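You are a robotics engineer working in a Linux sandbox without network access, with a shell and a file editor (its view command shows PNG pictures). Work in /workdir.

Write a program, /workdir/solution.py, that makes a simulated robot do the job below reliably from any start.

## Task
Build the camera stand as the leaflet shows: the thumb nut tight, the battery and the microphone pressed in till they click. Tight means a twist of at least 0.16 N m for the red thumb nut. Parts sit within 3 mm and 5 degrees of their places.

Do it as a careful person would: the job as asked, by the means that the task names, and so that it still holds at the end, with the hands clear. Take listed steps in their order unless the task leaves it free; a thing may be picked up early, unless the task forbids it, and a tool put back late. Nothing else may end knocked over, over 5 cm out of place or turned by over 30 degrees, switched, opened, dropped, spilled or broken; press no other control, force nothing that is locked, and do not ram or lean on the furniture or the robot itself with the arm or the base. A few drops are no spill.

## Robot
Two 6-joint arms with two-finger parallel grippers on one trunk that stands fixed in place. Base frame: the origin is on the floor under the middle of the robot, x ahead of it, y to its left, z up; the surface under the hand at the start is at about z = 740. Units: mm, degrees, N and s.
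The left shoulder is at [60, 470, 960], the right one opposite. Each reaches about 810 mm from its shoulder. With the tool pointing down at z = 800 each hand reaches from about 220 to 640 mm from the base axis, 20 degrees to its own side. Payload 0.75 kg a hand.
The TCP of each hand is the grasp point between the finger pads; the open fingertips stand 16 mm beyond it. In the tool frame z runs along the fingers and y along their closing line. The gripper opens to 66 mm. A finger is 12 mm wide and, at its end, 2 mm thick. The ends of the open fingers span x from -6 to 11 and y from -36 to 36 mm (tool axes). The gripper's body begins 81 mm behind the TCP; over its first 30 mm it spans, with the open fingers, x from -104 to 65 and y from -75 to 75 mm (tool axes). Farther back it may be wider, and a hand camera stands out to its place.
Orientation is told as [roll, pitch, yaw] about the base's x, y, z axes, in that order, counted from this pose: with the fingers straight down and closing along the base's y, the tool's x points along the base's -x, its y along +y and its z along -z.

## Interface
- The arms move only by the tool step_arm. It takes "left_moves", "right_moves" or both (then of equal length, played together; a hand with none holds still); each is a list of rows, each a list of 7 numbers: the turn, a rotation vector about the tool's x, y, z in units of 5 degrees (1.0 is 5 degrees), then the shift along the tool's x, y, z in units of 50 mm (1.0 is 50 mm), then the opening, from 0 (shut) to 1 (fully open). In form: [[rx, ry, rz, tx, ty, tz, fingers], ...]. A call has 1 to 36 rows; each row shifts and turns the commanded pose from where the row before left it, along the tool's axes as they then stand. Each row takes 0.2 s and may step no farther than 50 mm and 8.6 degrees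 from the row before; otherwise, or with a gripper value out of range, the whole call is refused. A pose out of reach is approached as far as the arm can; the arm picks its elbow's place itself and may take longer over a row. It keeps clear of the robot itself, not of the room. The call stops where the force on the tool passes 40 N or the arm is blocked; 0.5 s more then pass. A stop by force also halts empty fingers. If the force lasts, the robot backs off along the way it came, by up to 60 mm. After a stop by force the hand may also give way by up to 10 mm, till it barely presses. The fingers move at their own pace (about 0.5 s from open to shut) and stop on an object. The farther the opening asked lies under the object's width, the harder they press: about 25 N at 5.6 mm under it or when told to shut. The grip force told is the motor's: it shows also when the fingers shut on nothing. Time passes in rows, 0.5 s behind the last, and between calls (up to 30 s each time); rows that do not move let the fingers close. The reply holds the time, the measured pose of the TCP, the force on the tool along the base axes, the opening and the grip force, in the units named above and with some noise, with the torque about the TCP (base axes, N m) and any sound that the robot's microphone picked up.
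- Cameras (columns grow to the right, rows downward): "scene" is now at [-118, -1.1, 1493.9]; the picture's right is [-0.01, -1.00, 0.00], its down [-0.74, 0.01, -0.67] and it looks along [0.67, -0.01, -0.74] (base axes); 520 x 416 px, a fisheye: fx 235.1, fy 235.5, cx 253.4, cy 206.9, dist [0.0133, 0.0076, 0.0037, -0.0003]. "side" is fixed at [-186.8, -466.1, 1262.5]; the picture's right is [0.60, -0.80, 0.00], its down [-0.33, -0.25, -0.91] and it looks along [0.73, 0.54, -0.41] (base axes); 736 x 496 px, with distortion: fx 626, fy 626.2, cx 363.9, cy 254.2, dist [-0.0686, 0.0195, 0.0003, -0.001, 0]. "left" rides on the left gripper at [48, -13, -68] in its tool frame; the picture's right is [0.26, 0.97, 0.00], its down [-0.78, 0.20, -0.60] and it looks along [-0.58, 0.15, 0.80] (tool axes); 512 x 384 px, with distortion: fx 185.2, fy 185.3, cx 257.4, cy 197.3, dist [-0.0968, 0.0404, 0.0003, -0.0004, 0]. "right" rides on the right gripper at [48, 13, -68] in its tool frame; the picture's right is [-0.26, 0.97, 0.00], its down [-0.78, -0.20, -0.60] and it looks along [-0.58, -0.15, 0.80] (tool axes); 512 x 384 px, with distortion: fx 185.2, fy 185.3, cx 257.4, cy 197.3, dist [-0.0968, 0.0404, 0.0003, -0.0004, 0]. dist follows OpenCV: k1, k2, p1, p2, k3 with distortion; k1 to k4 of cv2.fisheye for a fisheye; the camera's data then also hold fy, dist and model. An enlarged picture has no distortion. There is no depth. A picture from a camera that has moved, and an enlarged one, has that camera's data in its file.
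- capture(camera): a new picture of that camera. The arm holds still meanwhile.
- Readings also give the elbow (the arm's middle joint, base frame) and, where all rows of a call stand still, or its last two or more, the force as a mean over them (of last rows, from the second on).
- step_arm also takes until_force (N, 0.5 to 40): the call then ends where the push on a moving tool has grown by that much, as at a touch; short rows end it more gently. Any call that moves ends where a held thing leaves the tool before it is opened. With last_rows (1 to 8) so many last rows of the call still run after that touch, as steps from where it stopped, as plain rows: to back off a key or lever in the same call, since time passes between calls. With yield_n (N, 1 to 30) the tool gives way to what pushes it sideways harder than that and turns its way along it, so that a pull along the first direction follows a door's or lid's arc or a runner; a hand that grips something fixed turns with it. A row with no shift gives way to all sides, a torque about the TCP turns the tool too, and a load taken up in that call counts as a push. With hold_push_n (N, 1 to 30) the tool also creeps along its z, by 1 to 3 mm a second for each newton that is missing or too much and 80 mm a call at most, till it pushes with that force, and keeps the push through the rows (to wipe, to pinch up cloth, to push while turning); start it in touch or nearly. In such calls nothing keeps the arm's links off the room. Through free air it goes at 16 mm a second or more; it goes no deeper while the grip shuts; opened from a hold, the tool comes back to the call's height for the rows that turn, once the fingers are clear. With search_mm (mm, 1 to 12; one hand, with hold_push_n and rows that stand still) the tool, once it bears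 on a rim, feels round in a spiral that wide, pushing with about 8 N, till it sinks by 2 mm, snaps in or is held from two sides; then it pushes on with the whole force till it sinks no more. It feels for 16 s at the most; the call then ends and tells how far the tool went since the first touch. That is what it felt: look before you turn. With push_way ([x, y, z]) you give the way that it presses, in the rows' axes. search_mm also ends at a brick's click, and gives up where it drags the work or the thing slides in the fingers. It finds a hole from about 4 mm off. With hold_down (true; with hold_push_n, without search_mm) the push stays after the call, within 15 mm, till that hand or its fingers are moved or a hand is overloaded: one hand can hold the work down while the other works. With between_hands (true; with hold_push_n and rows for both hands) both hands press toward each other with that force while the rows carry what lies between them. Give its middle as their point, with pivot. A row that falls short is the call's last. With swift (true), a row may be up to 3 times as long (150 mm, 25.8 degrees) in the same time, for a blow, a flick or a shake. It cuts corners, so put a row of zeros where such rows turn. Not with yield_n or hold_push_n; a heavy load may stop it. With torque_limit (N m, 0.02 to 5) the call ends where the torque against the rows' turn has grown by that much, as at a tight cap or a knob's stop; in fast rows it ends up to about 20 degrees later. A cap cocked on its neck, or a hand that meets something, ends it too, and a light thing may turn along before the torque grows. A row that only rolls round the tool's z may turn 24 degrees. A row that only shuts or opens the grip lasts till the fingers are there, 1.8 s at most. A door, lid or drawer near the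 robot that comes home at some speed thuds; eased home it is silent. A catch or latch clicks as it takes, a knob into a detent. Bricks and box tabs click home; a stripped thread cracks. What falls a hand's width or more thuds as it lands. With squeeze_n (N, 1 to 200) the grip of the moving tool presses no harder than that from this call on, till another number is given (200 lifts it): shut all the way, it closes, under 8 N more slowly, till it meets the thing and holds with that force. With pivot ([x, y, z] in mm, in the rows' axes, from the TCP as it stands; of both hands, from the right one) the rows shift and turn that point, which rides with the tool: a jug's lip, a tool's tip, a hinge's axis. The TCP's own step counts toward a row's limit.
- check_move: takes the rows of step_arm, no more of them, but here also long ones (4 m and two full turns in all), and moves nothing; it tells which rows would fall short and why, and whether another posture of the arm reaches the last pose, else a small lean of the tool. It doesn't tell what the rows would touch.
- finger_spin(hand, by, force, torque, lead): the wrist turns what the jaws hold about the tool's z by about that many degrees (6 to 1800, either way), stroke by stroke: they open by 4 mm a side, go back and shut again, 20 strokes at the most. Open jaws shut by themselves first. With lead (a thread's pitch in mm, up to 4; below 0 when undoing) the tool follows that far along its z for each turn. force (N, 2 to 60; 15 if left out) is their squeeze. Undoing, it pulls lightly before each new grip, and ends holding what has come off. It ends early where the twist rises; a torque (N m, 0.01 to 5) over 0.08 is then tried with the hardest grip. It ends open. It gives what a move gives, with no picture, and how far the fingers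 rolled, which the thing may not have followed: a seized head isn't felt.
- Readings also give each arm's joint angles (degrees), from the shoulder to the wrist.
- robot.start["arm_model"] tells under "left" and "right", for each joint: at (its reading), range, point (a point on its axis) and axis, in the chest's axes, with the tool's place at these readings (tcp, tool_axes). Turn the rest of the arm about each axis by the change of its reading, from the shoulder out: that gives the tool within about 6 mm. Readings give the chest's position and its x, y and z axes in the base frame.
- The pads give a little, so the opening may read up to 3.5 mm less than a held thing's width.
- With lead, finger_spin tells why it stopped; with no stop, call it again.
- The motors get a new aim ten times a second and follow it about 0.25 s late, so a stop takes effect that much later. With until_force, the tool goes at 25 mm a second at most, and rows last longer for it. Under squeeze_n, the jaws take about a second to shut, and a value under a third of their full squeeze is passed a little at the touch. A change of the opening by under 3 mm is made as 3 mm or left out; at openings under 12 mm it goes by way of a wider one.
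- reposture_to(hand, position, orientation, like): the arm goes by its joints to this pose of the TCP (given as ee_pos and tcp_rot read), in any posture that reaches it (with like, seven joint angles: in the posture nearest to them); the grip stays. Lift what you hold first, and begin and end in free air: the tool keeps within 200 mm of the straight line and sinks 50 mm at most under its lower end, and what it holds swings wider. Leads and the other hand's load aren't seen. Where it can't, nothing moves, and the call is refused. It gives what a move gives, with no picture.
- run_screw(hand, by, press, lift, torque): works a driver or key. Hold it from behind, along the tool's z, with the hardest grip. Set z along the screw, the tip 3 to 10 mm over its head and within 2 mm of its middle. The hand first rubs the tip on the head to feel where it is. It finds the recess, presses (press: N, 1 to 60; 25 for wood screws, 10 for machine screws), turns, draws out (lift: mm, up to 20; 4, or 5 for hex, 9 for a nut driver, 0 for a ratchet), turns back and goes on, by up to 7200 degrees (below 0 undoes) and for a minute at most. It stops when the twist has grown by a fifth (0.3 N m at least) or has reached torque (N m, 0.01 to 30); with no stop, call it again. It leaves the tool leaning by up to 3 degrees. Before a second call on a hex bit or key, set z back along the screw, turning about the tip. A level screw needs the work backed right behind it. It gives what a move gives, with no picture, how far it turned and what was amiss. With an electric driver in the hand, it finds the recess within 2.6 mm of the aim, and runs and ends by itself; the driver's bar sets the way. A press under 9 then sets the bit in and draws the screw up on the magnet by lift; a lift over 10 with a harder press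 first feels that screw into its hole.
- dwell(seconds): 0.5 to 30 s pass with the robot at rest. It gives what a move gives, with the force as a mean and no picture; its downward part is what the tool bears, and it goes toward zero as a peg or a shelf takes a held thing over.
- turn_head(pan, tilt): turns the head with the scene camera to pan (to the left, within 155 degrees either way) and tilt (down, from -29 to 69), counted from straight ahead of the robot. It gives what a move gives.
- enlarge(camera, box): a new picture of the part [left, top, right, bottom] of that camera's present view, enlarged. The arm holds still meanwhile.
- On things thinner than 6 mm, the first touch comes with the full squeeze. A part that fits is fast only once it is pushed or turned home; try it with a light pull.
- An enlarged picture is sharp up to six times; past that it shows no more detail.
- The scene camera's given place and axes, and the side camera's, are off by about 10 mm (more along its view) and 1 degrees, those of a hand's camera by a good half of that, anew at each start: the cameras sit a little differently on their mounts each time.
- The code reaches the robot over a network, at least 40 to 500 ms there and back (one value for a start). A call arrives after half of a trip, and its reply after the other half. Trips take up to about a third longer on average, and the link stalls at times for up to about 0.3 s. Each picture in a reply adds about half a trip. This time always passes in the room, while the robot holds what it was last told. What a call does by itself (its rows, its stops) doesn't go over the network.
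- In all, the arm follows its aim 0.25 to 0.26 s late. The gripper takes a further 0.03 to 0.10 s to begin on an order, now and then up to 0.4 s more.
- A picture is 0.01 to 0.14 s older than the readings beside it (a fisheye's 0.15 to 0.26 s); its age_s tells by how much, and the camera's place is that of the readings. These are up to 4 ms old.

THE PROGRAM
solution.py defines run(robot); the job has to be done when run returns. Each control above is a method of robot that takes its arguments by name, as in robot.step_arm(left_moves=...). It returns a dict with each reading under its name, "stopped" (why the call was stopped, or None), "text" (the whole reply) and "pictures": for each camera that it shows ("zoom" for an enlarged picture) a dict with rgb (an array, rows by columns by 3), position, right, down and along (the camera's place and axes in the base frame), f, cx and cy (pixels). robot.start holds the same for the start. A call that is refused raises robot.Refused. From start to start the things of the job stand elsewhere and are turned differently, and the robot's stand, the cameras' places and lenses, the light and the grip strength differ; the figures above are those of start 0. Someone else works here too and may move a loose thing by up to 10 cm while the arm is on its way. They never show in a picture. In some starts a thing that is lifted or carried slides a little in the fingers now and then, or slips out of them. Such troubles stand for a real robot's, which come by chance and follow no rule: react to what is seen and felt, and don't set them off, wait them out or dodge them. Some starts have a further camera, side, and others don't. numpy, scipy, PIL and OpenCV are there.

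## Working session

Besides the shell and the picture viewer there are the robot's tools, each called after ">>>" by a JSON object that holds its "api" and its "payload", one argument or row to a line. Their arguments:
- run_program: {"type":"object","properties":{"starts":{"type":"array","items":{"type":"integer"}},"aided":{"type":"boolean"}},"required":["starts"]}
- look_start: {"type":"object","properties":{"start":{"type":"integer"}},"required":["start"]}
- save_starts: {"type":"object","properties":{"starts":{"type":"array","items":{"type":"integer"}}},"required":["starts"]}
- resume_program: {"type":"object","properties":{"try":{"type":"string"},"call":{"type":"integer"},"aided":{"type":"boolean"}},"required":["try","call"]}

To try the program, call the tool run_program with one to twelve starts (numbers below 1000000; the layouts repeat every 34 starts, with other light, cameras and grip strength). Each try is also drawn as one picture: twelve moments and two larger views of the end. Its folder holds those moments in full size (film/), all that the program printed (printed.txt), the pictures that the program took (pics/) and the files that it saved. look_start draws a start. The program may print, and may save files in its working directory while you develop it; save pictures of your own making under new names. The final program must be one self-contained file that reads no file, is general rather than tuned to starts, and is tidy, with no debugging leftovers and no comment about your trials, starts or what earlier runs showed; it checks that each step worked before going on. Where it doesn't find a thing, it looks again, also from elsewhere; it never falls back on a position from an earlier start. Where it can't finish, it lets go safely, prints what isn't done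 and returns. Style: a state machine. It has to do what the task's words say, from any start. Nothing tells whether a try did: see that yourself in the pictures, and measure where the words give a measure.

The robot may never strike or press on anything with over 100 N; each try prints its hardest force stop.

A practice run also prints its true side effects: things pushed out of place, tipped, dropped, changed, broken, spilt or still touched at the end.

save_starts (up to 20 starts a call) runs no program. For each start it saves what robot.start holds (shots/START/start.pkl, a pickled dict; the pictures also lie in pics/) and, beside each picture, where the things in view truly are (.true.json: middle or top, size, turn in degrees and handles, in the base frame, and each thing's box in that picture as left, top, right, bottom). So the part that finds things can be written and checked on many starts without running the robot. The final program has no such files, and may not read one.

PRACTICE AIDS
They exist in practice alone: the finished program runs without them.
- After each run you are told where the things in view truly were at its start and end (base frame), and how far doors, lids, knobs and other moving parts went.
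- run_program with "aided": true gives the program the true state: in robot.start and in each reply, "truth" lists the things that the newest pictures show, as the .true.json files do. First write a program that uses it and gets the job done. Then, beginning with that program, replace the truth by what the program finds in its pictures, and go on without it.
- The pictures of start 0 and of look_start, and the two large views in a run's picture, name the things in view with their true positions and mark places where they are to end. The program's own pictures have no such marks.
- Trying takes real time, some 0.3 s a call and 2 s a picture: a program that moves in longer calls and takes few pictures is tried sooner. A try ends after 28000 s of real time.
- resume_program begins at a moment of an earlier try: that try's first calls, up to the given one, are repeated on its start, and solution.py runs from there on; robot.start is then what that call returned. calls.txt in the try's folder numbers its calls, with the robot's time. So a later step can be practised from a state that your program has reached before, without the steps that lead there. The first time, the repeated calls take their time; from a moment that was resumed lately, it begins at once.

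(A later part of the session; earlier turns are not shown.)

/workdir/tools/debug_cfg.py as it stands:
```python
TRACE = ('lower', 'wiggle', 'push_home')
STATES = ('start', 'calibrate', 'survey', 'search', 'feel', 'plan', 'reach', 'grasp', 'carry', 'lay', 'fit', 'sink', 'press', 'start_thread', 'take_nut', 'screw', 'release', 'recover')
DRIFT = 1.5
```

```bash
cd /workdir && cat src/80_job.py
```

```text
# ---------------------------------------------------------------- the job

PARKED = np.array([-45.0, -26, 115, 0, 88, 0])
TRIES, SETBACKS = 16, 80
EASIEST_FIRST = "column", "ring light", "arm", "camera", "battery", "thumb nut", "microphone", "counterweight"
HOVER = 3.5
# The nut: its pitch, the length of its thread and the last stretch of it (degrees), and the twist that it gets.
PITCH, THREAD, CAREFUL_FROM, TIGHT = 1.25, 2160.0, 90.0, 0.2
# Where, beside the measured seat, a part is tried again when it does not go in.
HOPS = [(0, 0)] * 3 + [r * rot_z(a)[:2, 0] for r, n in ((1.4, 4), (2.6, 7)) for a in np.arange(n) * 360 / n]
# Places that a hand looks at when the head camera does not find a part, and the sides (degrees) that it looks from.
LOOKOUTS = [(40, -450), (40, 450), (130, 330), (130, -330), (130, 120), (130, -120), (-130, -400), (-130, 400),
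            (-150, -130), (-150, 130), (-20, -250), (-20, 250)]
SIDES = 0, 50, -50


def way_out(pose):
    """The direction in which a part leaves a pose: along its own z where it stands, else straight up."""
    return pose[:3, 2] if pose[2, 2] > 0.99 else UP


class Job:
    """The state machine. Each state is a method that does one step and names the next."""

    def __init__(self, robot):
        self.rig = Rig(robot)
        self.arms = self.rig.arms
        self.kit = make_kit()
        self.parts = list(self.kit.values())
        self.planner = Planner(self.parts, self.arms)
        self.barred = {part: [] for part in self.parts}
        self.tries, self.searches, self.touches = (dict.fromkeys(self.parts, 0) for _ in range(3))
        self.foot, self.battery = self.parts[:2]
        self.foot.pose, self.foot.seated = self.foot.seat, True
        self.part = self.move = self.grip = None
        self.covered = np.zeros(0, complex)
        self.setbacks, self.to_turn = 0, THREAD

    def run(self):
        state = self.start
        while state:
            try:
                state = state()
            except (Setback, ValueError, cv2.error) as setback:
                print(f"Setback: {setback}.")
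                self.setbacks += 1
                state = self.recover if self.setbacks < SETBACKS + 5 else None
        for part in self.parts:
            if not part.seated:
                print(f"Not done: the {part.name} is not fitted.")

    # ------------------------------------------------------------ what is where

    def things(self, *but):
        """The poses of the parts that have been found, by part."""
        return {part: part.pose for part in self.parts if part.pose is not None and part not in but}

    def relief(self, *but):
        return Relief(self.things(*but), self.move.room if self.move else ROOM)

    def bodies(self, *but):
        """The board and the parts; in a fit, those of the stand move with what carries them."""
        return {None: BOARD, **{part: Body(part.mesh, pose, part.chain() if part.seated else (), part.seated)
                                for part, pose in self.things(*but).items()}}

    def stand_play(self, centre):
        return {part: carried(part.play, part.pose, centre) for part in self.parts if part.seated}

    def hand_views(self, arm, points):
        """The whole picture of a hand's camera and one of these points enlarged, without the fingers."""
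        views = [self.rig.hand_view(arm), self.rig.hand_view(arm, apply(inv(arm.pose), points))]
        for view in views:
            view.cover(fingers_mesh(arm.width), np.eye(4), view.f / 70)
            view.pose = arm.pose @ view.pose
        return views

    def views_at_stand(self, arm, pose):
        """What the hand's camera and the head's show of the part at a pose, and of what it goes on."""
        focus = np.r_[apply(pose, self.part.corners), cube(pose[:3, 3] - 10 * UP, 22)]
        scene = self.rig.scene_view(np.r_[focus, cube(pose[:3, 3], 45)])
        scene.cover(gripper_mesh(arm.width), arm.pose, scene.f / 300)
        return self.hand_views(arm, focus) + [scene]

    def locate(self, arm, views, bodies, centre, priors=None, searched=()):
        """Fits the bodies to the views, and corrects the arm's calibration by what is fixed among them."""
        H, doubt = arm.calibration.forecast(arm.q, centre)
        priors = {"hand": doubt, "scene": spread(0.5, 0.1), **self.stand_play(centre), **(priors or {})}
        fit = Fit(views, list(bodies.values()), priors, centre).solve("hand", *searched)
        if fit.matched(BOARD)[0] > 0.3 or fit.matched()[0] > 0.4:
            arm.calibration.learn(H, doubt, *fit.found("hand"))
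        return fit

    def look_at_held(self):
        """Measures how the part sits in the jaws; gives the pose that it is to take."""
        arm, part, final = self.move.arm, self.part, self.move.final
        pose = arm.pose @ self.grip
        views = self.views_at_stand(arm, pose) if final else self.hand_views(arm, apply(pose, part.corners))
        slid = twist_between(inv(self.move.grasp), self.grip, PINCH) * [1, 0, 1, 0, 1, 0]
        guess, best = twist(slid, PINCH) @ inv(self.move.grasp), (0.0, None, None)
        for mm, degrees in ((2.5, 4), (7, 15)):
            bodies = self.bodies(part)
            held = bodies[part] = Body(part.mesh, arm.pose @ guess, ("hand", "grip"))
            doubt = spread((mm, 0.8, mm), (part.sway, degrees, 0.8))
            priors = {"grip": carried(doubt, arm.pose @ shift(*PINCH), pose[:3, 3])}
            fit = self.locate(arm, views, bodies, pose[:3, 3], priors, ("grip",) + part.chain()[1:-1] * final)
            if fit.matched(held)[0] > best[0]:
                target = bodies[part.base].pose @ part.seat if final else self.move.target
                best = fit.matched(held)[0], inv(arm.pose) @ held.pose, target
            if best[0] > 0.5:
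                break
        if best[0] < 0.25:
            if final:
                raise Setback(f"the {part.name} is not seen in the jaws")
            return self.move.target
        self.grip = best[1]
        if part is self.battery and final and print_on(arm.pose @ self.grip, views, []) + part.ink[0] < -INK / 3:
            part.ink[0] = -INK
            raise Setback("the battery's label is not up")
        return part.nearest_twin(best[2], self.move.target)

    def look_closely(self, arm, doubt):
        """Measures the part with a hand's camera; tells whether it is seen about there, and whether it is hidden."""
        part, bodies = self.part, self.bodies(self.part)
        views = self.hand_views(arm, cube(part.middle(), min(part.radius, 70) + 10))
        self.locate(arm, views, bodies, part.middle())
        others = scenery(bodies)
        views = [view.looking_for(part, others) for view in views]
        score, pose = weigh(part, part.pose, views, others, doubt)
        hidden = colour_match(part, part.pose, views, others)[1] < 0.6
        enough = 2 * FAINT if hidden else FAINT
        flat = laid_flat(part, pose if score > enough else part.pose, views[0].pose[:3, 3])
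        if flat is not None:
            H, hand = arm.calibration.forecast(arm.q, part.middle(flat))
            body = Body(part.mesh, flat, ("part",))
            priors = {"hand": hand, "part": spread((3, 3, 0.3), (0.4, 0.4, 5))}
            fit = Fit(views, [body] + others, priors, part.middle(flat)).solve("part")
            flat_score = weigh(part, body.pose, views, others, spread(0.1, 0.1))[0]
            if flat_score > max(enough, 0.85 * score):
                arm.calibration.learn(H, hand, *fit.found("hand"))
                score, pose = flat_score, body.pose
        if score > enough:
            part.pose = part.nearest_twin(pose, part.pose)
            if part is self.battery:
                read_label(part, views, others)
        return score > enough, hidden

    def look_at_seat(self, arm, enough=FAINT):
        """Measures the part where it was let go on the stand; gives its pose relative to its seat."""
        part, bodies = self.part, self.bodies()
        views = self.views_at_stand(arm, part.pose)
        self.locate(arm, views, bodies, part.pose[:3, 3], searched=part.chain()[1:-1])
        seat = part.nearest_twin(bodies[part.base].pose @ part.seat, part.pose)
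        del bodies[part]
        guesses = seat, part.pose, seat @ shift(z=(inv(seat) @ part.pose)[2, 3])
        score, pose = best_of(weigh(part, pose, views, scenery(bodies), spread(1.5, 1.5)) for pose in guesses)
        if score < enough:
            raise Setback(f"the {part.name} is not seen in its place")
        part.pose = part.nearest_twin(pose, part.pose)
        return inv(seat) @ part.nearest_twin(pose, seat)

    def track(self, part, views):
        """Checks by the head camera's views that a part is where it was, and else looks for it all over."""
        others, fitted = scenery(self.bodies(part)), part.seated or part.threaded
        views = [view.looking_for(part, others) for view in views]
        enough = np.clip(0.3 + 0.05 * (len(self.barred[part]) - self.searches[part]), POSSIBLE, LIKELY)
        if part.pose is not None:
            score = weigh(part, part.pose, views, others, spread(2, 3))[0]
            if score > (POSSIBLE if fitted else LIKELY) or colour_match(part, part.pose, views, others)[1] < 0.5:
                return
            enough = max(score + 0.1, 0.35)
        better, pose = find(part, views, others, self.barred[part])
        if POSSIBLE < better < SURE:
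            close = self.rig.scene_view(cube(part.middle(pose), part.radius + 30)).looking_for(part, others)
            better, pose = best_of([(0.9 * better, pose), find(part, [close], others, self.barred[part])])
        if fitted:
            if better < SURE or np.linalg.norm(part.middle(pose) - part.middle()) < 8:
                return
            print(f"The {part.name} has come off.")
        elif better < enough:
            return
        part.found_at(pose)

    def look_out(self, spot, side):
        """Takes a hand to where it sees a spot on the table from one side; gives its views, if it can get there."""
        arm, relief, centre = self.arms[0 if spot[1] > 0 else 1], self.relief(), np.r_[spot, 15.0]
        q = lookout(arm, centre, side, relief)
        if q is None:
            return []
        self.make_way_for(arm)
        arm.opening = FULL_OPENING
        self.travel(arm, q, relief)
        views, bodies = self.hand_views(arm, cube(centre, (90, 90, 15))), self.bodies(self.part)
        self.locate(arm, views, bodies, centre)
        return [views[1].looking_for(self.part, scenery(bodies))]

    def may_feel(self):
        return self.part.can_be_felt and len(self.covered) > 0 and self.touches[self.part] < 2 * TOUCHES

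    # ------------------------------------------------------------ ways of moving

    def travel(self, arm, goal, relief):
        """Takes an arm, with what it holds, to these joint positions."""
        load = None if self.grip is None else apply(self.grip, np.r_[self.part.dabs, self.part.corners[::3]])
        arm.regain_aim()
        arm.follow(relief.route(arm, goal, arm.width, load))

    def park(self, arm):
        if not arm.parked:
            self.travel(arm, PARKED, self.relief())
            arm.lose_aim()
            arm.parked = True

    def make_way_for(self, arm):
        self.park(self.arms[1 - self.arms.index(arm)])

    def holding(self):
        width = self.move.width
        return self.grip is not None and max(width - 5, EMPTY) < self.move.arm.width < width + 2.5

    def clicked_home(self):
        return self.part.fastening == "click" and self.rig.clicked

    def check_hold(self):
        if not self.holding():
            raise Setback(f"the jaws do not hold the {self.part.name}")

    def opening(self, tool):
        """How wide the jaws can be round the part, at this pose of the tool."""
        play = self.relief(self.part).play(tool[None], self.move.width)[0]
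        return min(self.move.width + max(play, PLAYS[0]), FULL_OPENING)

    def let_go(self, arm):
        """Opens the jaws and draws them back."""
        arm.ease()
        arm.grip(max(arm.width + 4, self.opening(arm.pose)))
        self.grip = None
        arm.line(arm.short_of(arm.pose, arm.pose @ shift(z=-BACK_OFF)))

    def lift(self):
        """Lifts the held part clear of where it is; one that is fast gets no more than a light pull."""
        arm, start = self.move.arm, self.move.arm.pose
        self.check_hold()
        arm.line(shift(z=20 if self.part.fastening else 35) @ start)
        if arm.pose[2, 3] < start[2, 3] + 4:
            self.let_go(arm)
            raise Setback(f"the {self.part.name} is stuck")
        arm.line(arm.short_of(arm.pose, shift(z=self.part.rise) @ start))
        self.check_hold()

    def height(self, target):
        """How far the held part is above a pose."""
        return (self.move.arm.pose @ self.grip - target)[:3, 3] @ way_out(target)

    def tool_for(self, target, height):
        return shift(*height * way_out(target)) @ target @ inv(self.grip)

    def bring(self, target, height, slack=1.0):
        """Brings the held part to a height above a pose."""
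        self.move.arm.move(self.tool_for(target, height), self.grip[:3, 3], slack)

    def lower(self, target, touch):
        """Lowers the held part toward a pose till it is held up; gives its height."""
        return self.move.arm.lower(self.tool_for(target, 0), self.grip[:3, 3], touch, way_out(target))

    def set_down(self):
        """Lowers the held part onto whatever is under it."""
        arm, relief = self.move.arm, self.relief()
        drop = relief.arm_clearance(arm, arm.q[None], arm.width, apply(self.grip, self.part.dabs))[0]
        arm.line(shift(z=-max(drop, 0)) @ arm.pose)
        self.lower(shift(z=-40) @ arm.pose @ self.grip, np.inf)

    def wiggle(self, target, force):
        """Rubs and twists the held part a little with the wrist, while pressing on it."""
        arm, tip = self.move.arm, self.grip[:3, 3]
        down, lead = arm.downward(tip)
        aim = arm.at_ease(arm.q) + 2 * down + lead + arm.strain(-force * UP, tip)
        aim += arm.steer(arm.error(self.tool_for(target, self.height(target)), tip), tip)
        rubs = [arm.steer([1.5 * np.cos(a), 1.5 * np.sin(a), 0, 0, 0, 2.5 * np.sin(a / 2)], tip)
                for a in np.arange(1, 13) * np.pi / 3]
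        arm.command([aim + rub for rub in rubs] + [aim] * 2)
        return self.height(target)

    def push_home(self, target):
        """Presses ever harder on the held part, and eases off again; tells whether it has clicked."""
        arm, tip = self.move.arm, self.grip[:3, 3]
        down, lead = arm.downward(tip)
        aim = arm.at_ease(arm.q) + 3 * down + lead
        for force in range(4, 42, 3):
            arm.command([aim + arm.strain(-force * UP, tip)] * 3)
            if self.rig.clicked or np.linalg.norm(arm.force) > 35 or self.height(target) < -13:
                break
        arm.command([arm.rest] * 2)
        arm.command([aim - lead] * 2)
        arm.ease()
< truncated lines 295-388 >
...         way = np.degrees(np.arctan2(*(spot - arm.shoulder)[1::-1]))
                R = rot_z(way) @ rot_y(-tilt) @ np.diag([-1.0, 1, -1]) @ rot_z(roll)
                self.travel(arm, np.clip(arm.joints(frame(R, spot)), *JOINT_RANGE), relief)
                looks.append((arm.q, self.rig.hand_view(arm)))
                tips.append(self.rig.hand_view(arm, cube((3, 0, 2), (20, 45, 20))))
            fit = Fit(tips, [Body(fingertips_mesh(arm.width), np.eye(4))], {"hand": spread(4.5, 0.4)},
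                      arm.camera[:3, 3]).solve("hand").solve("hand")
            arm.mount_error = fit.motion("hand")
            for q, view in looks:
                view.pose = arm.mount_error @ view.pose
                view.cover(fingers_mesh(arm.width), np.eye(4), 3)
                view.pose = arm.calibration.pose(q) @ view.pose
                H, doubt = arm.calibration.forecast(q, view.pose[:3, 3])
                fit = Fit([view], [BOARD, Body(self.foot.mesh, self.foot.pose)], {"hand": doubt}, view.pose[:3, 3],
                          count=500).solve("hand").solve("hand")
                if fit.matched()[0] > 0.35:
                    arm.calibration.learn(H, doubt, *fit.found("hand"))
                arm.calibration.moved(60)
            self.park(arm)
        return self.survey

    def survey(self):
        """With both hands out of the way, checks what is built and finds what is not."""
        for arm in self.arms:
            self.park(arm)
        self.move = None
        views = self.table_views(spread(0.5, 0.1))
        self.follow_foot(views)
        for part in map(self.kit.get, EASIEST_FIRST):
            carries = any(other.base is part and (other.seated or other.threaded) for other in self.parts)
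            if not (carries or part.felt):
                self.track(part, views)
        if self.battery.pose is not None and not self.battery.seated:
            close = self.rig.scene_view(cube(self.battery.middle(), 40))
            read_label(self.battery, [close], scenery(self.bodies(self.battery)))
        waiting = [part for part in self.parts if not part.seated]
        if not waiting or self.tries[waiting[0]] >= TRIES or self.setbacks >= SETBACKS:
            return None
        self.part = next((part for part in waiting if part.pose is None and not self.searches[part]), waiting[0])
        return self.take_nut if self.part.threaded else self.search if self.part.pose is None else self.plan

    def search(self):
        """Looks for a part with the hands' cameras; each search looks from another side and is less choosy.

        What it finds is then looked at from all sides. It skips places at which the part has been missed twice."""
        part, earlier, others = self.part, self.searches[self.part], scenery(self.bodies(self.part))
        barred = [a for a, b in itertools.combinations(self.barred[part], 2) if np.linalg.norm(a - b) < 25]
        self.tries[part] += 1
        self.searches[part] += 1
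        for spot in LOOKOUTS if part.pose is None else [part.middle()[:2]] + LOOKOUTS:
            views = self.look_out(spot, SIDES[earlier % 3])
            score, pose = find(part, views, others, barred)
            if score > max(0.45 - 0.05 * earlier * (part.pose is None), 0.3):
                part.pose = pose
                views += [view for side in SIDES for view in self.look_out(part.middle()[:2], side)]
                part.found_at(best_of([(score / 3, pose), find(part, views, others, barred)])[1])
                return self.survey
        del self.barred[part][:1]
        if not (earlier and self.may_feel()):
            raise Setback(f"the {part.name} is not to be seen")
        return self.feel

    def feel(self):
        """Feels for a part where cloth may hide it, touch by touch, with the shut fingertips.

        An arm goes all the way down till it has met the part or the table once, which tells its true height."""
        part, self.move = self.part, None
        hunch, relief, levelled = Hunch(part, self.covered), self.relief(part), set()
        for _ in range(TOUCHES):
            arm, tool = hunch.next_touch(self.arms, relief)
            depth, leeway = (TOUCH_TO, 4.5) if arm in levelled else (hunch.height + 10, 7.5)
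            self.make_way_for(arm)
            arm.opening = 0.0
            self.travel(arm, arm.joints(shift(z=TOUCH_FROM) @ tool), relief)
            held_up = arm.lower(shift(z=3 - depth) @ tool, SHUT_TIPS, depth - 3) > -3
            height = apply(arm.pose, SHUT_TIPS)[2]
            hit = held_up and abs(height - hunch.height) < leeway
            if hit or held_up and height < leeway:
                arm.calibration.learn_height(arm.q, SHUT_TIPS, hunch.height * hit)
                levelled.add(arm)
            hunch.touched(arm.pose, hit)
            self.touches[part] += 1
            arm.line(shift(z=TOUCH_FROM + max(hunch.height - height, 0)) @ arm.pose)
            if (pose := hunch.pose()) is not None:
                part.found_at(pose, felt=True)
                return self.survey
        part.left_its_place()
        raise Setback(f"the {part.name} is neither to be seen nor to be felt")

    # ------------------------------------------------------------ states: moving a part

    def plan(self):
        """Chooses the next pick and place; where there is none, the part that is due gets a closer look."""
        self.tries[self.part] += 1
        self.move = self.planner.next_move(self.part, self.things())
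        if self.move is None:
            print(f"No hand can bring the {self.part.name} to its place from where it seems to lie.")
            return self.search
        self.part = self.move.part
        self.make_way_for(self.move.arm)
        return self.reach

    def reach(self):
        """Goes to just before the part, lines the jaws up by looking from close by, and puts them round it."""
        arm, part, planned = self.move.arm, self.part, self.part.pose
        arm.opening = self.opening(part.pose @ self.move.grasp)
        self.travel(arm, arm.joints(part.pose @ self.move.grasp @ shift(z=-BACK_OFF)), self.relief())
        for first, doubt in ((True, spread(5, 6)), (False, spread(1.5, 2))):
            seen, hidden = self.look_closely(arm, doubt)
            covered = np.any(np.abs(self.covered - complex(*part.middle()[:2])) < 3)
            if first and covered and hidden and self.may_feel() and not (seen or part.felt):
                return self.feel
            if not (seen or hidden or part.felt):
                self.barred[part].append(part.middle())
                part.left_its_place()
                raise Setback(f"the {part.name} is not where it was")
            distance, angle = gap(planned @ self.move.grasp, part.pose @ self.move.grasp)
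            if distance > 20 or angle > 15:
                raise Setback(f"the {part.name} lies otherwise than it seemed")
            arm.move(part.pose @ self.move.grasp @ shift(z=-LINE_UP), slack=4 if first else 1.5)
        arm.move(part.pose @ self.move.grasp, slack=1.5)
        return self.grasp

    def grasp(self):
        arm, part = self.move.arm, self.part
        arm.grip(0)
        self.barred[part] = self.barred[part] + [part.middle()] if arm.width < EMPTY else []
        self.grip, self.move.origin, self.rig.clicked = inv(self.move.grasp), part.pose, False
        part.left_its_place()
        self.lift()
        return self.carry

    def carry(self):
        arm, part = self.move.arm, self.part
        above = part.travel + 25 if self.move.final else 40
        self.travel(arm, arm.joints(self.tool_for(self.move.target, above)), self.relief())
        self.check_hold()
        self.move.target = self.look_at_held()
        tool = self.tool_for(self.move.target, 0)
        planned, needed = discomfort(arm.joints(np.array([self.move.target @ self.move.grasp, tool])))
        clearance = self.relief().clearance(tool[None], *gripper_points(round(arm.width)))[0]
        if clearance < -3 or planned < 1 and needed == np.inf:
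            raise Setback(f"the {part.name} has slid too far in the jaws")
        return self.fit if self.move.final else self.lay

    def lay(self):
        """Sets the part down on the mat, to take it anew."""
        target = self.move.target
        self.bring(target, 5, slack=3)
        self.lower(target, 0)
        self.part.pose = target
        self.let_go(self.move.arm)
        return self.survey

    def fit(self):
        """Lines the part up over its seat and lowers it in; where it stands on the rim it hops aside."""
        part = self.part
        self.bring(self.move.target, part.travel + 14, slack=3)
        for number, hop in enumerate(HOPS):
            self.bring(shift(*hop) @ self.move.target, part.travel + HOVER, slack=2)
            self.check_hold()
            if number < 3 or number % 4 == 3:
                self.move.target = self.look_at_held()
            target = shift(*hop) @ self.move.target
            self.bring(target, part.travel + HOVER - 0.5)
            height = self.lower(target, part.travel)
            if height > part.travel - part.entry:
                height = self.wiggle(target, 2)
            if height < part.travel - part.entry:
                self.move.target = target
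                return {"click": self.press, "thread": self.start_thread}.get(part.fastening, self.sink)
        raise Setback(f"the {part.name} does not go in")

    def sink(self):
        """Works a part that has entered its seat all the way down."""
        target = self.move.target
        for force in (3, 4, 6, 8):
            if self.height(target) > 1.5 and self.lower(target, np.inf) > 1.5:
                self.wiggle(target, force)
        return self.release

    def press(self):
        """Presses the part in till it clicks; if it does not, once more with a fresh and higher grip."""
        arm, target = self.move.arm, self.move.target
        if not self.push_home(target):
            arm.grip(self.opening(arm.pose))
            arm.move(shift(z=3) @ target @ self.move.grasp, slack=2)
            arm.grip(0)
            self.grip = inv(arm.pose) @ shift(z=1) @ target
            self.check_hold()
            if not (self.rig.clicked or self.push_home(target)):
                self.part.ink[0] -= INK
                raise Setback(f"the {self.part.name} does not click")
        return self.release

    def start_thread(self):
        """Gives the nut its first stroke under a light push, and lets it stand on the thread."""
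        part, arm = self.part, self.move.arm
        part.pose = self.move.target @ shift(z=self.height(self.move.target))
        self.to_turn = THREAD
        self.stroke(inv(self.grip), push=2.0, most=95)
        part.threaded = self.height(self.move.target) < part.travel - 1
        if not part.threaded:
            raise Setback(f"the {part.name} does not take the thread")
        self.let_go(arm)
        return self.take_nut

    def take_nut(self):
        """Goes to the threaded nut with the grasp that makes the longest strokes."""
        part = self.part
        part.pose = shift(*part.pose[:3, 3])
        self.tries[part] += 1
        self.move = self.planner.strokes(part, self.things())
        arm, part.pose = self.move.arm, self.move.target
        tool = part.pose @ self.move.grasp
        self.make_way_for(arm)
        arm.opening = STROKE_OPENING
        self.travel(arm, arm.joints(arm.short_of(tool, tool @ shift(z=-BACK_OFF))), self.relief())
        arm.line(tool @ shift(z=-20))
        return self.screw

    def screw(self):
        """Looks how far the nut has come, and gives it about a turn more, stroke by stroke."""
        part, move, arm = self.part, self.move, self.move.arm
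        offset = self.look_at_seat(arm)[:3, 3]
        if np.hypot(*offset[:2]) > 4 or offset[2] > part.travel + 2:
            raise Setback(f"the {part.name} is not on its thread")
        self.to_turn = np.clip(self.to_turn, *((offset[2] + np.array([-1.5, 1.0])) * 360 / PITCH))
        move.looks += 1
        if move.looks > 14:
            raise Setback(f"the {part.name} does not get tight")
        begin, enough = frame(move.target[:3, :3], part.pose[:3, 3]), self.to_turn - 360
        while self.to_turn > enough:
            part.pose = begin
            arm.move(begin @ move.grasp, slack=2.5)
            arm.grip(0)
            if arm.width < move.width - 5:
                raise Setback(f"the jaws have missed the {part.name}")
            path, tight = self.stroke(move.grasp, push=5.0)
            if tight and self.to_turn > 2 * CAREFUL_FROM:
                self.to_turn = 2 * CAREFUL_FROM
                raise Setback(f"the {part.name} resists before the end of its thread")
            if tight:
                return self.release
            arm.ease()
            arm.grip(STROKE_OPENING)
            arm.follow(path[::-1], speed=40)
            begin = frame(begin[:3, :3], part.pose[:3, 3])
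        return self.screw

    def release(self):
        """Lets go of the part and, unless its click has told so, checks that it is in its place."""
        arm, part = self.move.arm, self.part
        enough = FAINT if self.holding() or part.threaded else 2 * FAINT
        if self.grip is not None:
            part.pose = arm.pose @ self.grip
        self.let_go(arm)
        if not self.clicked_home():
            on_axis = shift(z=part.anchor[2])
            distance, angle = gap(on_axis, self.look_at_seat(arm, enough) @ on_axis)
            if distance > 3 or angle > (8 if part.threaded else 4):
                raise Setback(f"the {part.name} does not sit right")
            if part.fastening and not part.threaded:
                raise Setback(f"the {part.name} is in its place but not fastened")
        part.pose, part.seated = part.place(), True
        return self.survey

    def recover(self):
        """Puts down what is held, or draws the empty hand back, and starts afresh.

        A part that has clicked home, or has left the jaws over its seat, is checked there."""
        move, part = self.move, self.part
        if move is None:
            return self.start if self.rig.scene is None else self.survey
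        arm = move.arm
        move.failures += 1
        self.planner.blame(move)
        if self.grip is not None and move.failures < 4 and not part.threaded:
            over_seat = move.final and gap(arm.pose @ self.grip, move.target)[0] < part.travel + 30
            if self.clicked_home() or over_seat and not self.holding():
                return self.release
        if self.holding() and not part.threaded:
            arm.ease()
            if move.failures < 4:
                self.lift()
                self.move = self.planner.laying(move, inv(self.grip), self.things(part))
                return self.carry
            self.set_down()
        if not arm.parked and move.failures < 6:
            self.let_go(arm)
        return self.survey


def run(robot):
    Job(robot).run()
```

```bash
cd /workdir && head -5 runs/059_start4012/calls.txt | cut -c1-300; grep -n -i "reach\|stopp" runs/059_start4012/calls.txt | cut -c1-300 | head; ls runs/059_start4012/film; cat build.sh
```

```text
1 5.3 s reposture_to
2 12.4 s step_arm
3 13.2 s reposture_to
4 19.7 s step_arm
5 21.1 s turn_head
00_0s.png
01_39s.png
02_90s.png
03_203s.png
04_298s.png
05_418s.png
06_527s.png
07_737s.png
08_1016s.png
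09_1254s.png
10_1467s.png
11_1644s.png
#!/bin/bash
# usage: build.sh -> final;   build.sh dev [STOP_AT] [MAX_TRIES] [state.pkl to resume from] [extra.py] -> with the development wrapper
cd /workdir
cat src/*.py > solution.py
if [ "$1" = dev ]; then
cat $5 /dev/null >> solution.py
cat >> solution.py <<X
STOP_AT = "$2"; MAX_TRIES = ${3:-99}; RESUME = "$( [ -n "$4" ] && base64 -w0 $4)"
$(cat tools/debug_cfg.py)
X
cat tools/debug.py >> solution.py
fi
python3 -c "exec(open('solution.py').read())" && rm -f log.txt && wc -l solution.py
```

View /workdir/runs/059_start4012/film.png

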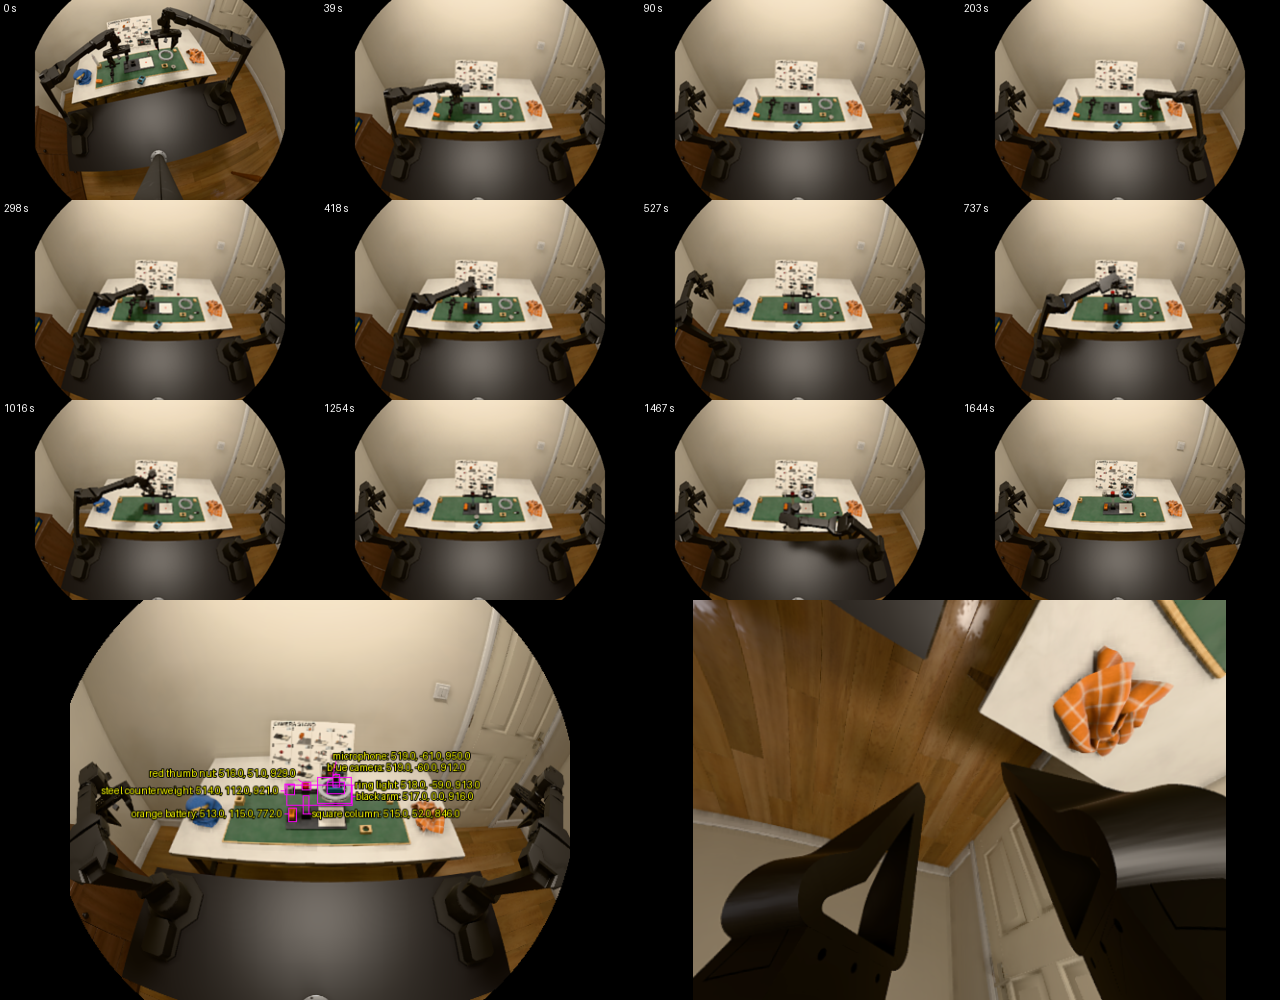

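```bash
cd /workdir && sed -n 290,392p src/80_job.py
```

```text
            if self.rig.clicked or np.linalg.norm(arm.force) > 35 or self.height(target) < -13:
                break
        arm.command([arm.rest] * 2)
        arm.command([aim - lead] * 2)
        arm.ease()
        return self.rig.clicked

    def stroke(self, grasp, push, most=340):
        """Turns the nut clockwise as far as the arm can; gives the joints' path, and whether the nut is tight.

        The twist is the torque's rise, in the last few readings, over that at the same point of earlier strokes."""
        arm, part, begin = self.move.arm, self.part, self.part.pose

        def turned_by(angle):
            return begin @ frame(rot_z(-angle), np.multiply.outer(-angle / 360 * PITCH, UP))

        angles = np.arange(0.0, most, STROKE_STEP)
        free = can_turn(arm, turned_by(angles) @ grasp, self.relief(part))
        angles = angles[:3 + np.argmin(np.r_[free[3:], False])]
        path = arm.joints(turned_by(angles) @ grasp)
        lead = np.clip(np.gradient(path, axis=0) / 0.15, -1, 1) * arm.drag(path)
        aims = arm.at_ease(path) + lead + arm.strain(-push * UP, PINCH, path)
        earlier, angle, rises = np.array(self.move.torques).reshape(-1, 2), 0.0, np.zeros(4)
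        while angle < angles[-1] and rises.mean() < TIGHT:
            step = min(2.5 if self.to_turn < CAREFUL_FROM or rises[-1] > 0.15 else 30.0, angles[-1] - angle)
            ticks = angle + step * np.minimum(np.arange(1, step / STROKE_STEP + 2) * STROKE_STEP / step, 1)
            arm.command(np.array([np.interp(ticks, angles, joint) for joint in aims.T]).T)
            angle, self.to_turn = angle + step, self.to_turn - step
            part.pose = turned_by(angle)
            alike = earlier[np.abs(earlier[:, 0] - angle) < 31]
            usual = np.average(alike[:, 1], weights=32 - np.abs(alike[:, 0] - angle)) if len(alike) else 0.06
            rises = np.r_[rises[1:], arm.upright_torque - usual]
            if rises[-1] < 0.1:
                self.move.torques.append((angle, arm.upright_torque))
        return path, rises.mean() >= TIGHT

    # ------------------------------------------------------------ states: getting to know the table

    def start(self):
        """Clears the head camera's view and finds the board."""
        for arm in self.arms:
            arm.regain_aim()
            arm.follow(np.linspace(arm.q, PARKED, 30), speed=35)
            arm.parked = True
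        self.rig.face_table()
        for half in (160, 200, 130):
            picture = self.rig.enlarged("scene", np.array([[260 - half, 208], [260 + half, 208]]))
            view = View(picture, camera_pose(picture))
            if find_board(view, list(self.bodies().values())):
                self.rig.base = view.pose @ inv(camera_pose(picture))
                views = self.table_views(spread(4, 0.4))
                if not any(find_leaflet(self.rig.scene_view(cube((300, 0, 130), (100, half_y, 135))))
                           for half_y in (280, 400)):
                    print("The leaflet is not seen; the hands keep clear of the back of the table.")
                self.covered = covered_spots(views)
                for arm in self.arms:
                    arm.calibration.base = self.rig.base
                self.kit["column"].pose = shift(*COLUMN_HOLDER, MAT)
                return self.calibrate
        print("The board was not found.")
        return None

    def table_views(self, doubt):
        """Three enlarged views that cover the table; they also correct the head camera's pose."""
        views = [self.rig.scene_view(cube((10, y, 15), (250, 190, 15))) for y in (330, 0, -330)]
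        priors = {"scene": doubt, **self.stand_play(np.zeros(3))}
        fit = Fit(views, list(self.bodies().values()), priors, np.zeros(3), count=600).solve("scene")
        self.rig.base = fit.motion("scene") @ self.rig.base
        return views

    def follow_foot(self, views):
        """Brings the stand's pose up to date if its foot has been shifted or turned on the mat."""
        foot, best, socket = self.foot, (0.0, self.foot.pose), apply(self.foot.pose, (*SOCKET, FOOT))
        for turn, mm, degrees in [(0, 2, 1), (0, 12, 8)] + [(turn, 45, 12) for turn in range(0, 360, 15)]:
            bodies, prior = self.bodies(), {foot: spread((mm, mm, 0.05), (0.05, 0.05, degrees))}
            for body in bodies.values():
                if foot in body.nodes:
                    body.pose = twist(np.r_[np.zeros(3), turn * UP], socket) @ body.pose
            score = Fit(views, list(bodies.values()), prior, socket).solve(foot, foot).matched(bodies[foot])[0]
            if score > best[0] + 0.08 and np.linalg.norm(apply(bodies[foot].pose, (*SOCKET, FOOT)) - socket) < 110:
                best = score, bodies[foot].pose
            if best[0] > 0.66:
                break
        distance, angle = gap(foot.pose, best[1])
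        if distance > 1.5 or angle > 0.6:
            motion = frame(rot_z(log_rot(best[1][:3, :3])[2]), best[1][:3, 3] * [1, 1, 0]) @ inv(foot.pose)
            for part in self.parts:
                if part.seated or part.threaded:
                    part.pose = motion @ part.pose

    def calibrate(self):
        """Each hand looks at its fingertips and at the board from a few poses."""
        relief = self.relief()
        for arm in self.arms:
            arm.opening = 44.0
            looks, tips = [], []
            for x, y, tilt, roll in ((-60, 230, 10, 0), (-50, 130, 30, 50), (-40, 130, 30, -50)):
                spot = np.array([x, -y * arm.side, 170.0])
                way = np.degrees(np.arctan2(*(spot - arm.shoulder)[1::-1]))
                R = rot_z(way) @ rot_y(-tilt) @ np.diag([-1.0, 1, -1]) @ rot_z(roll)
                self.travel(arm, np.clip(arm.joints(frame(R, spot)), *JOINT_RANGE), relief)
                looks.append((arm.q, self.rig.hand_view(arm)))
                tips.append(self.rig.hand_view(arm, cube((3, 0, 2), (20, 45, 20))))
```

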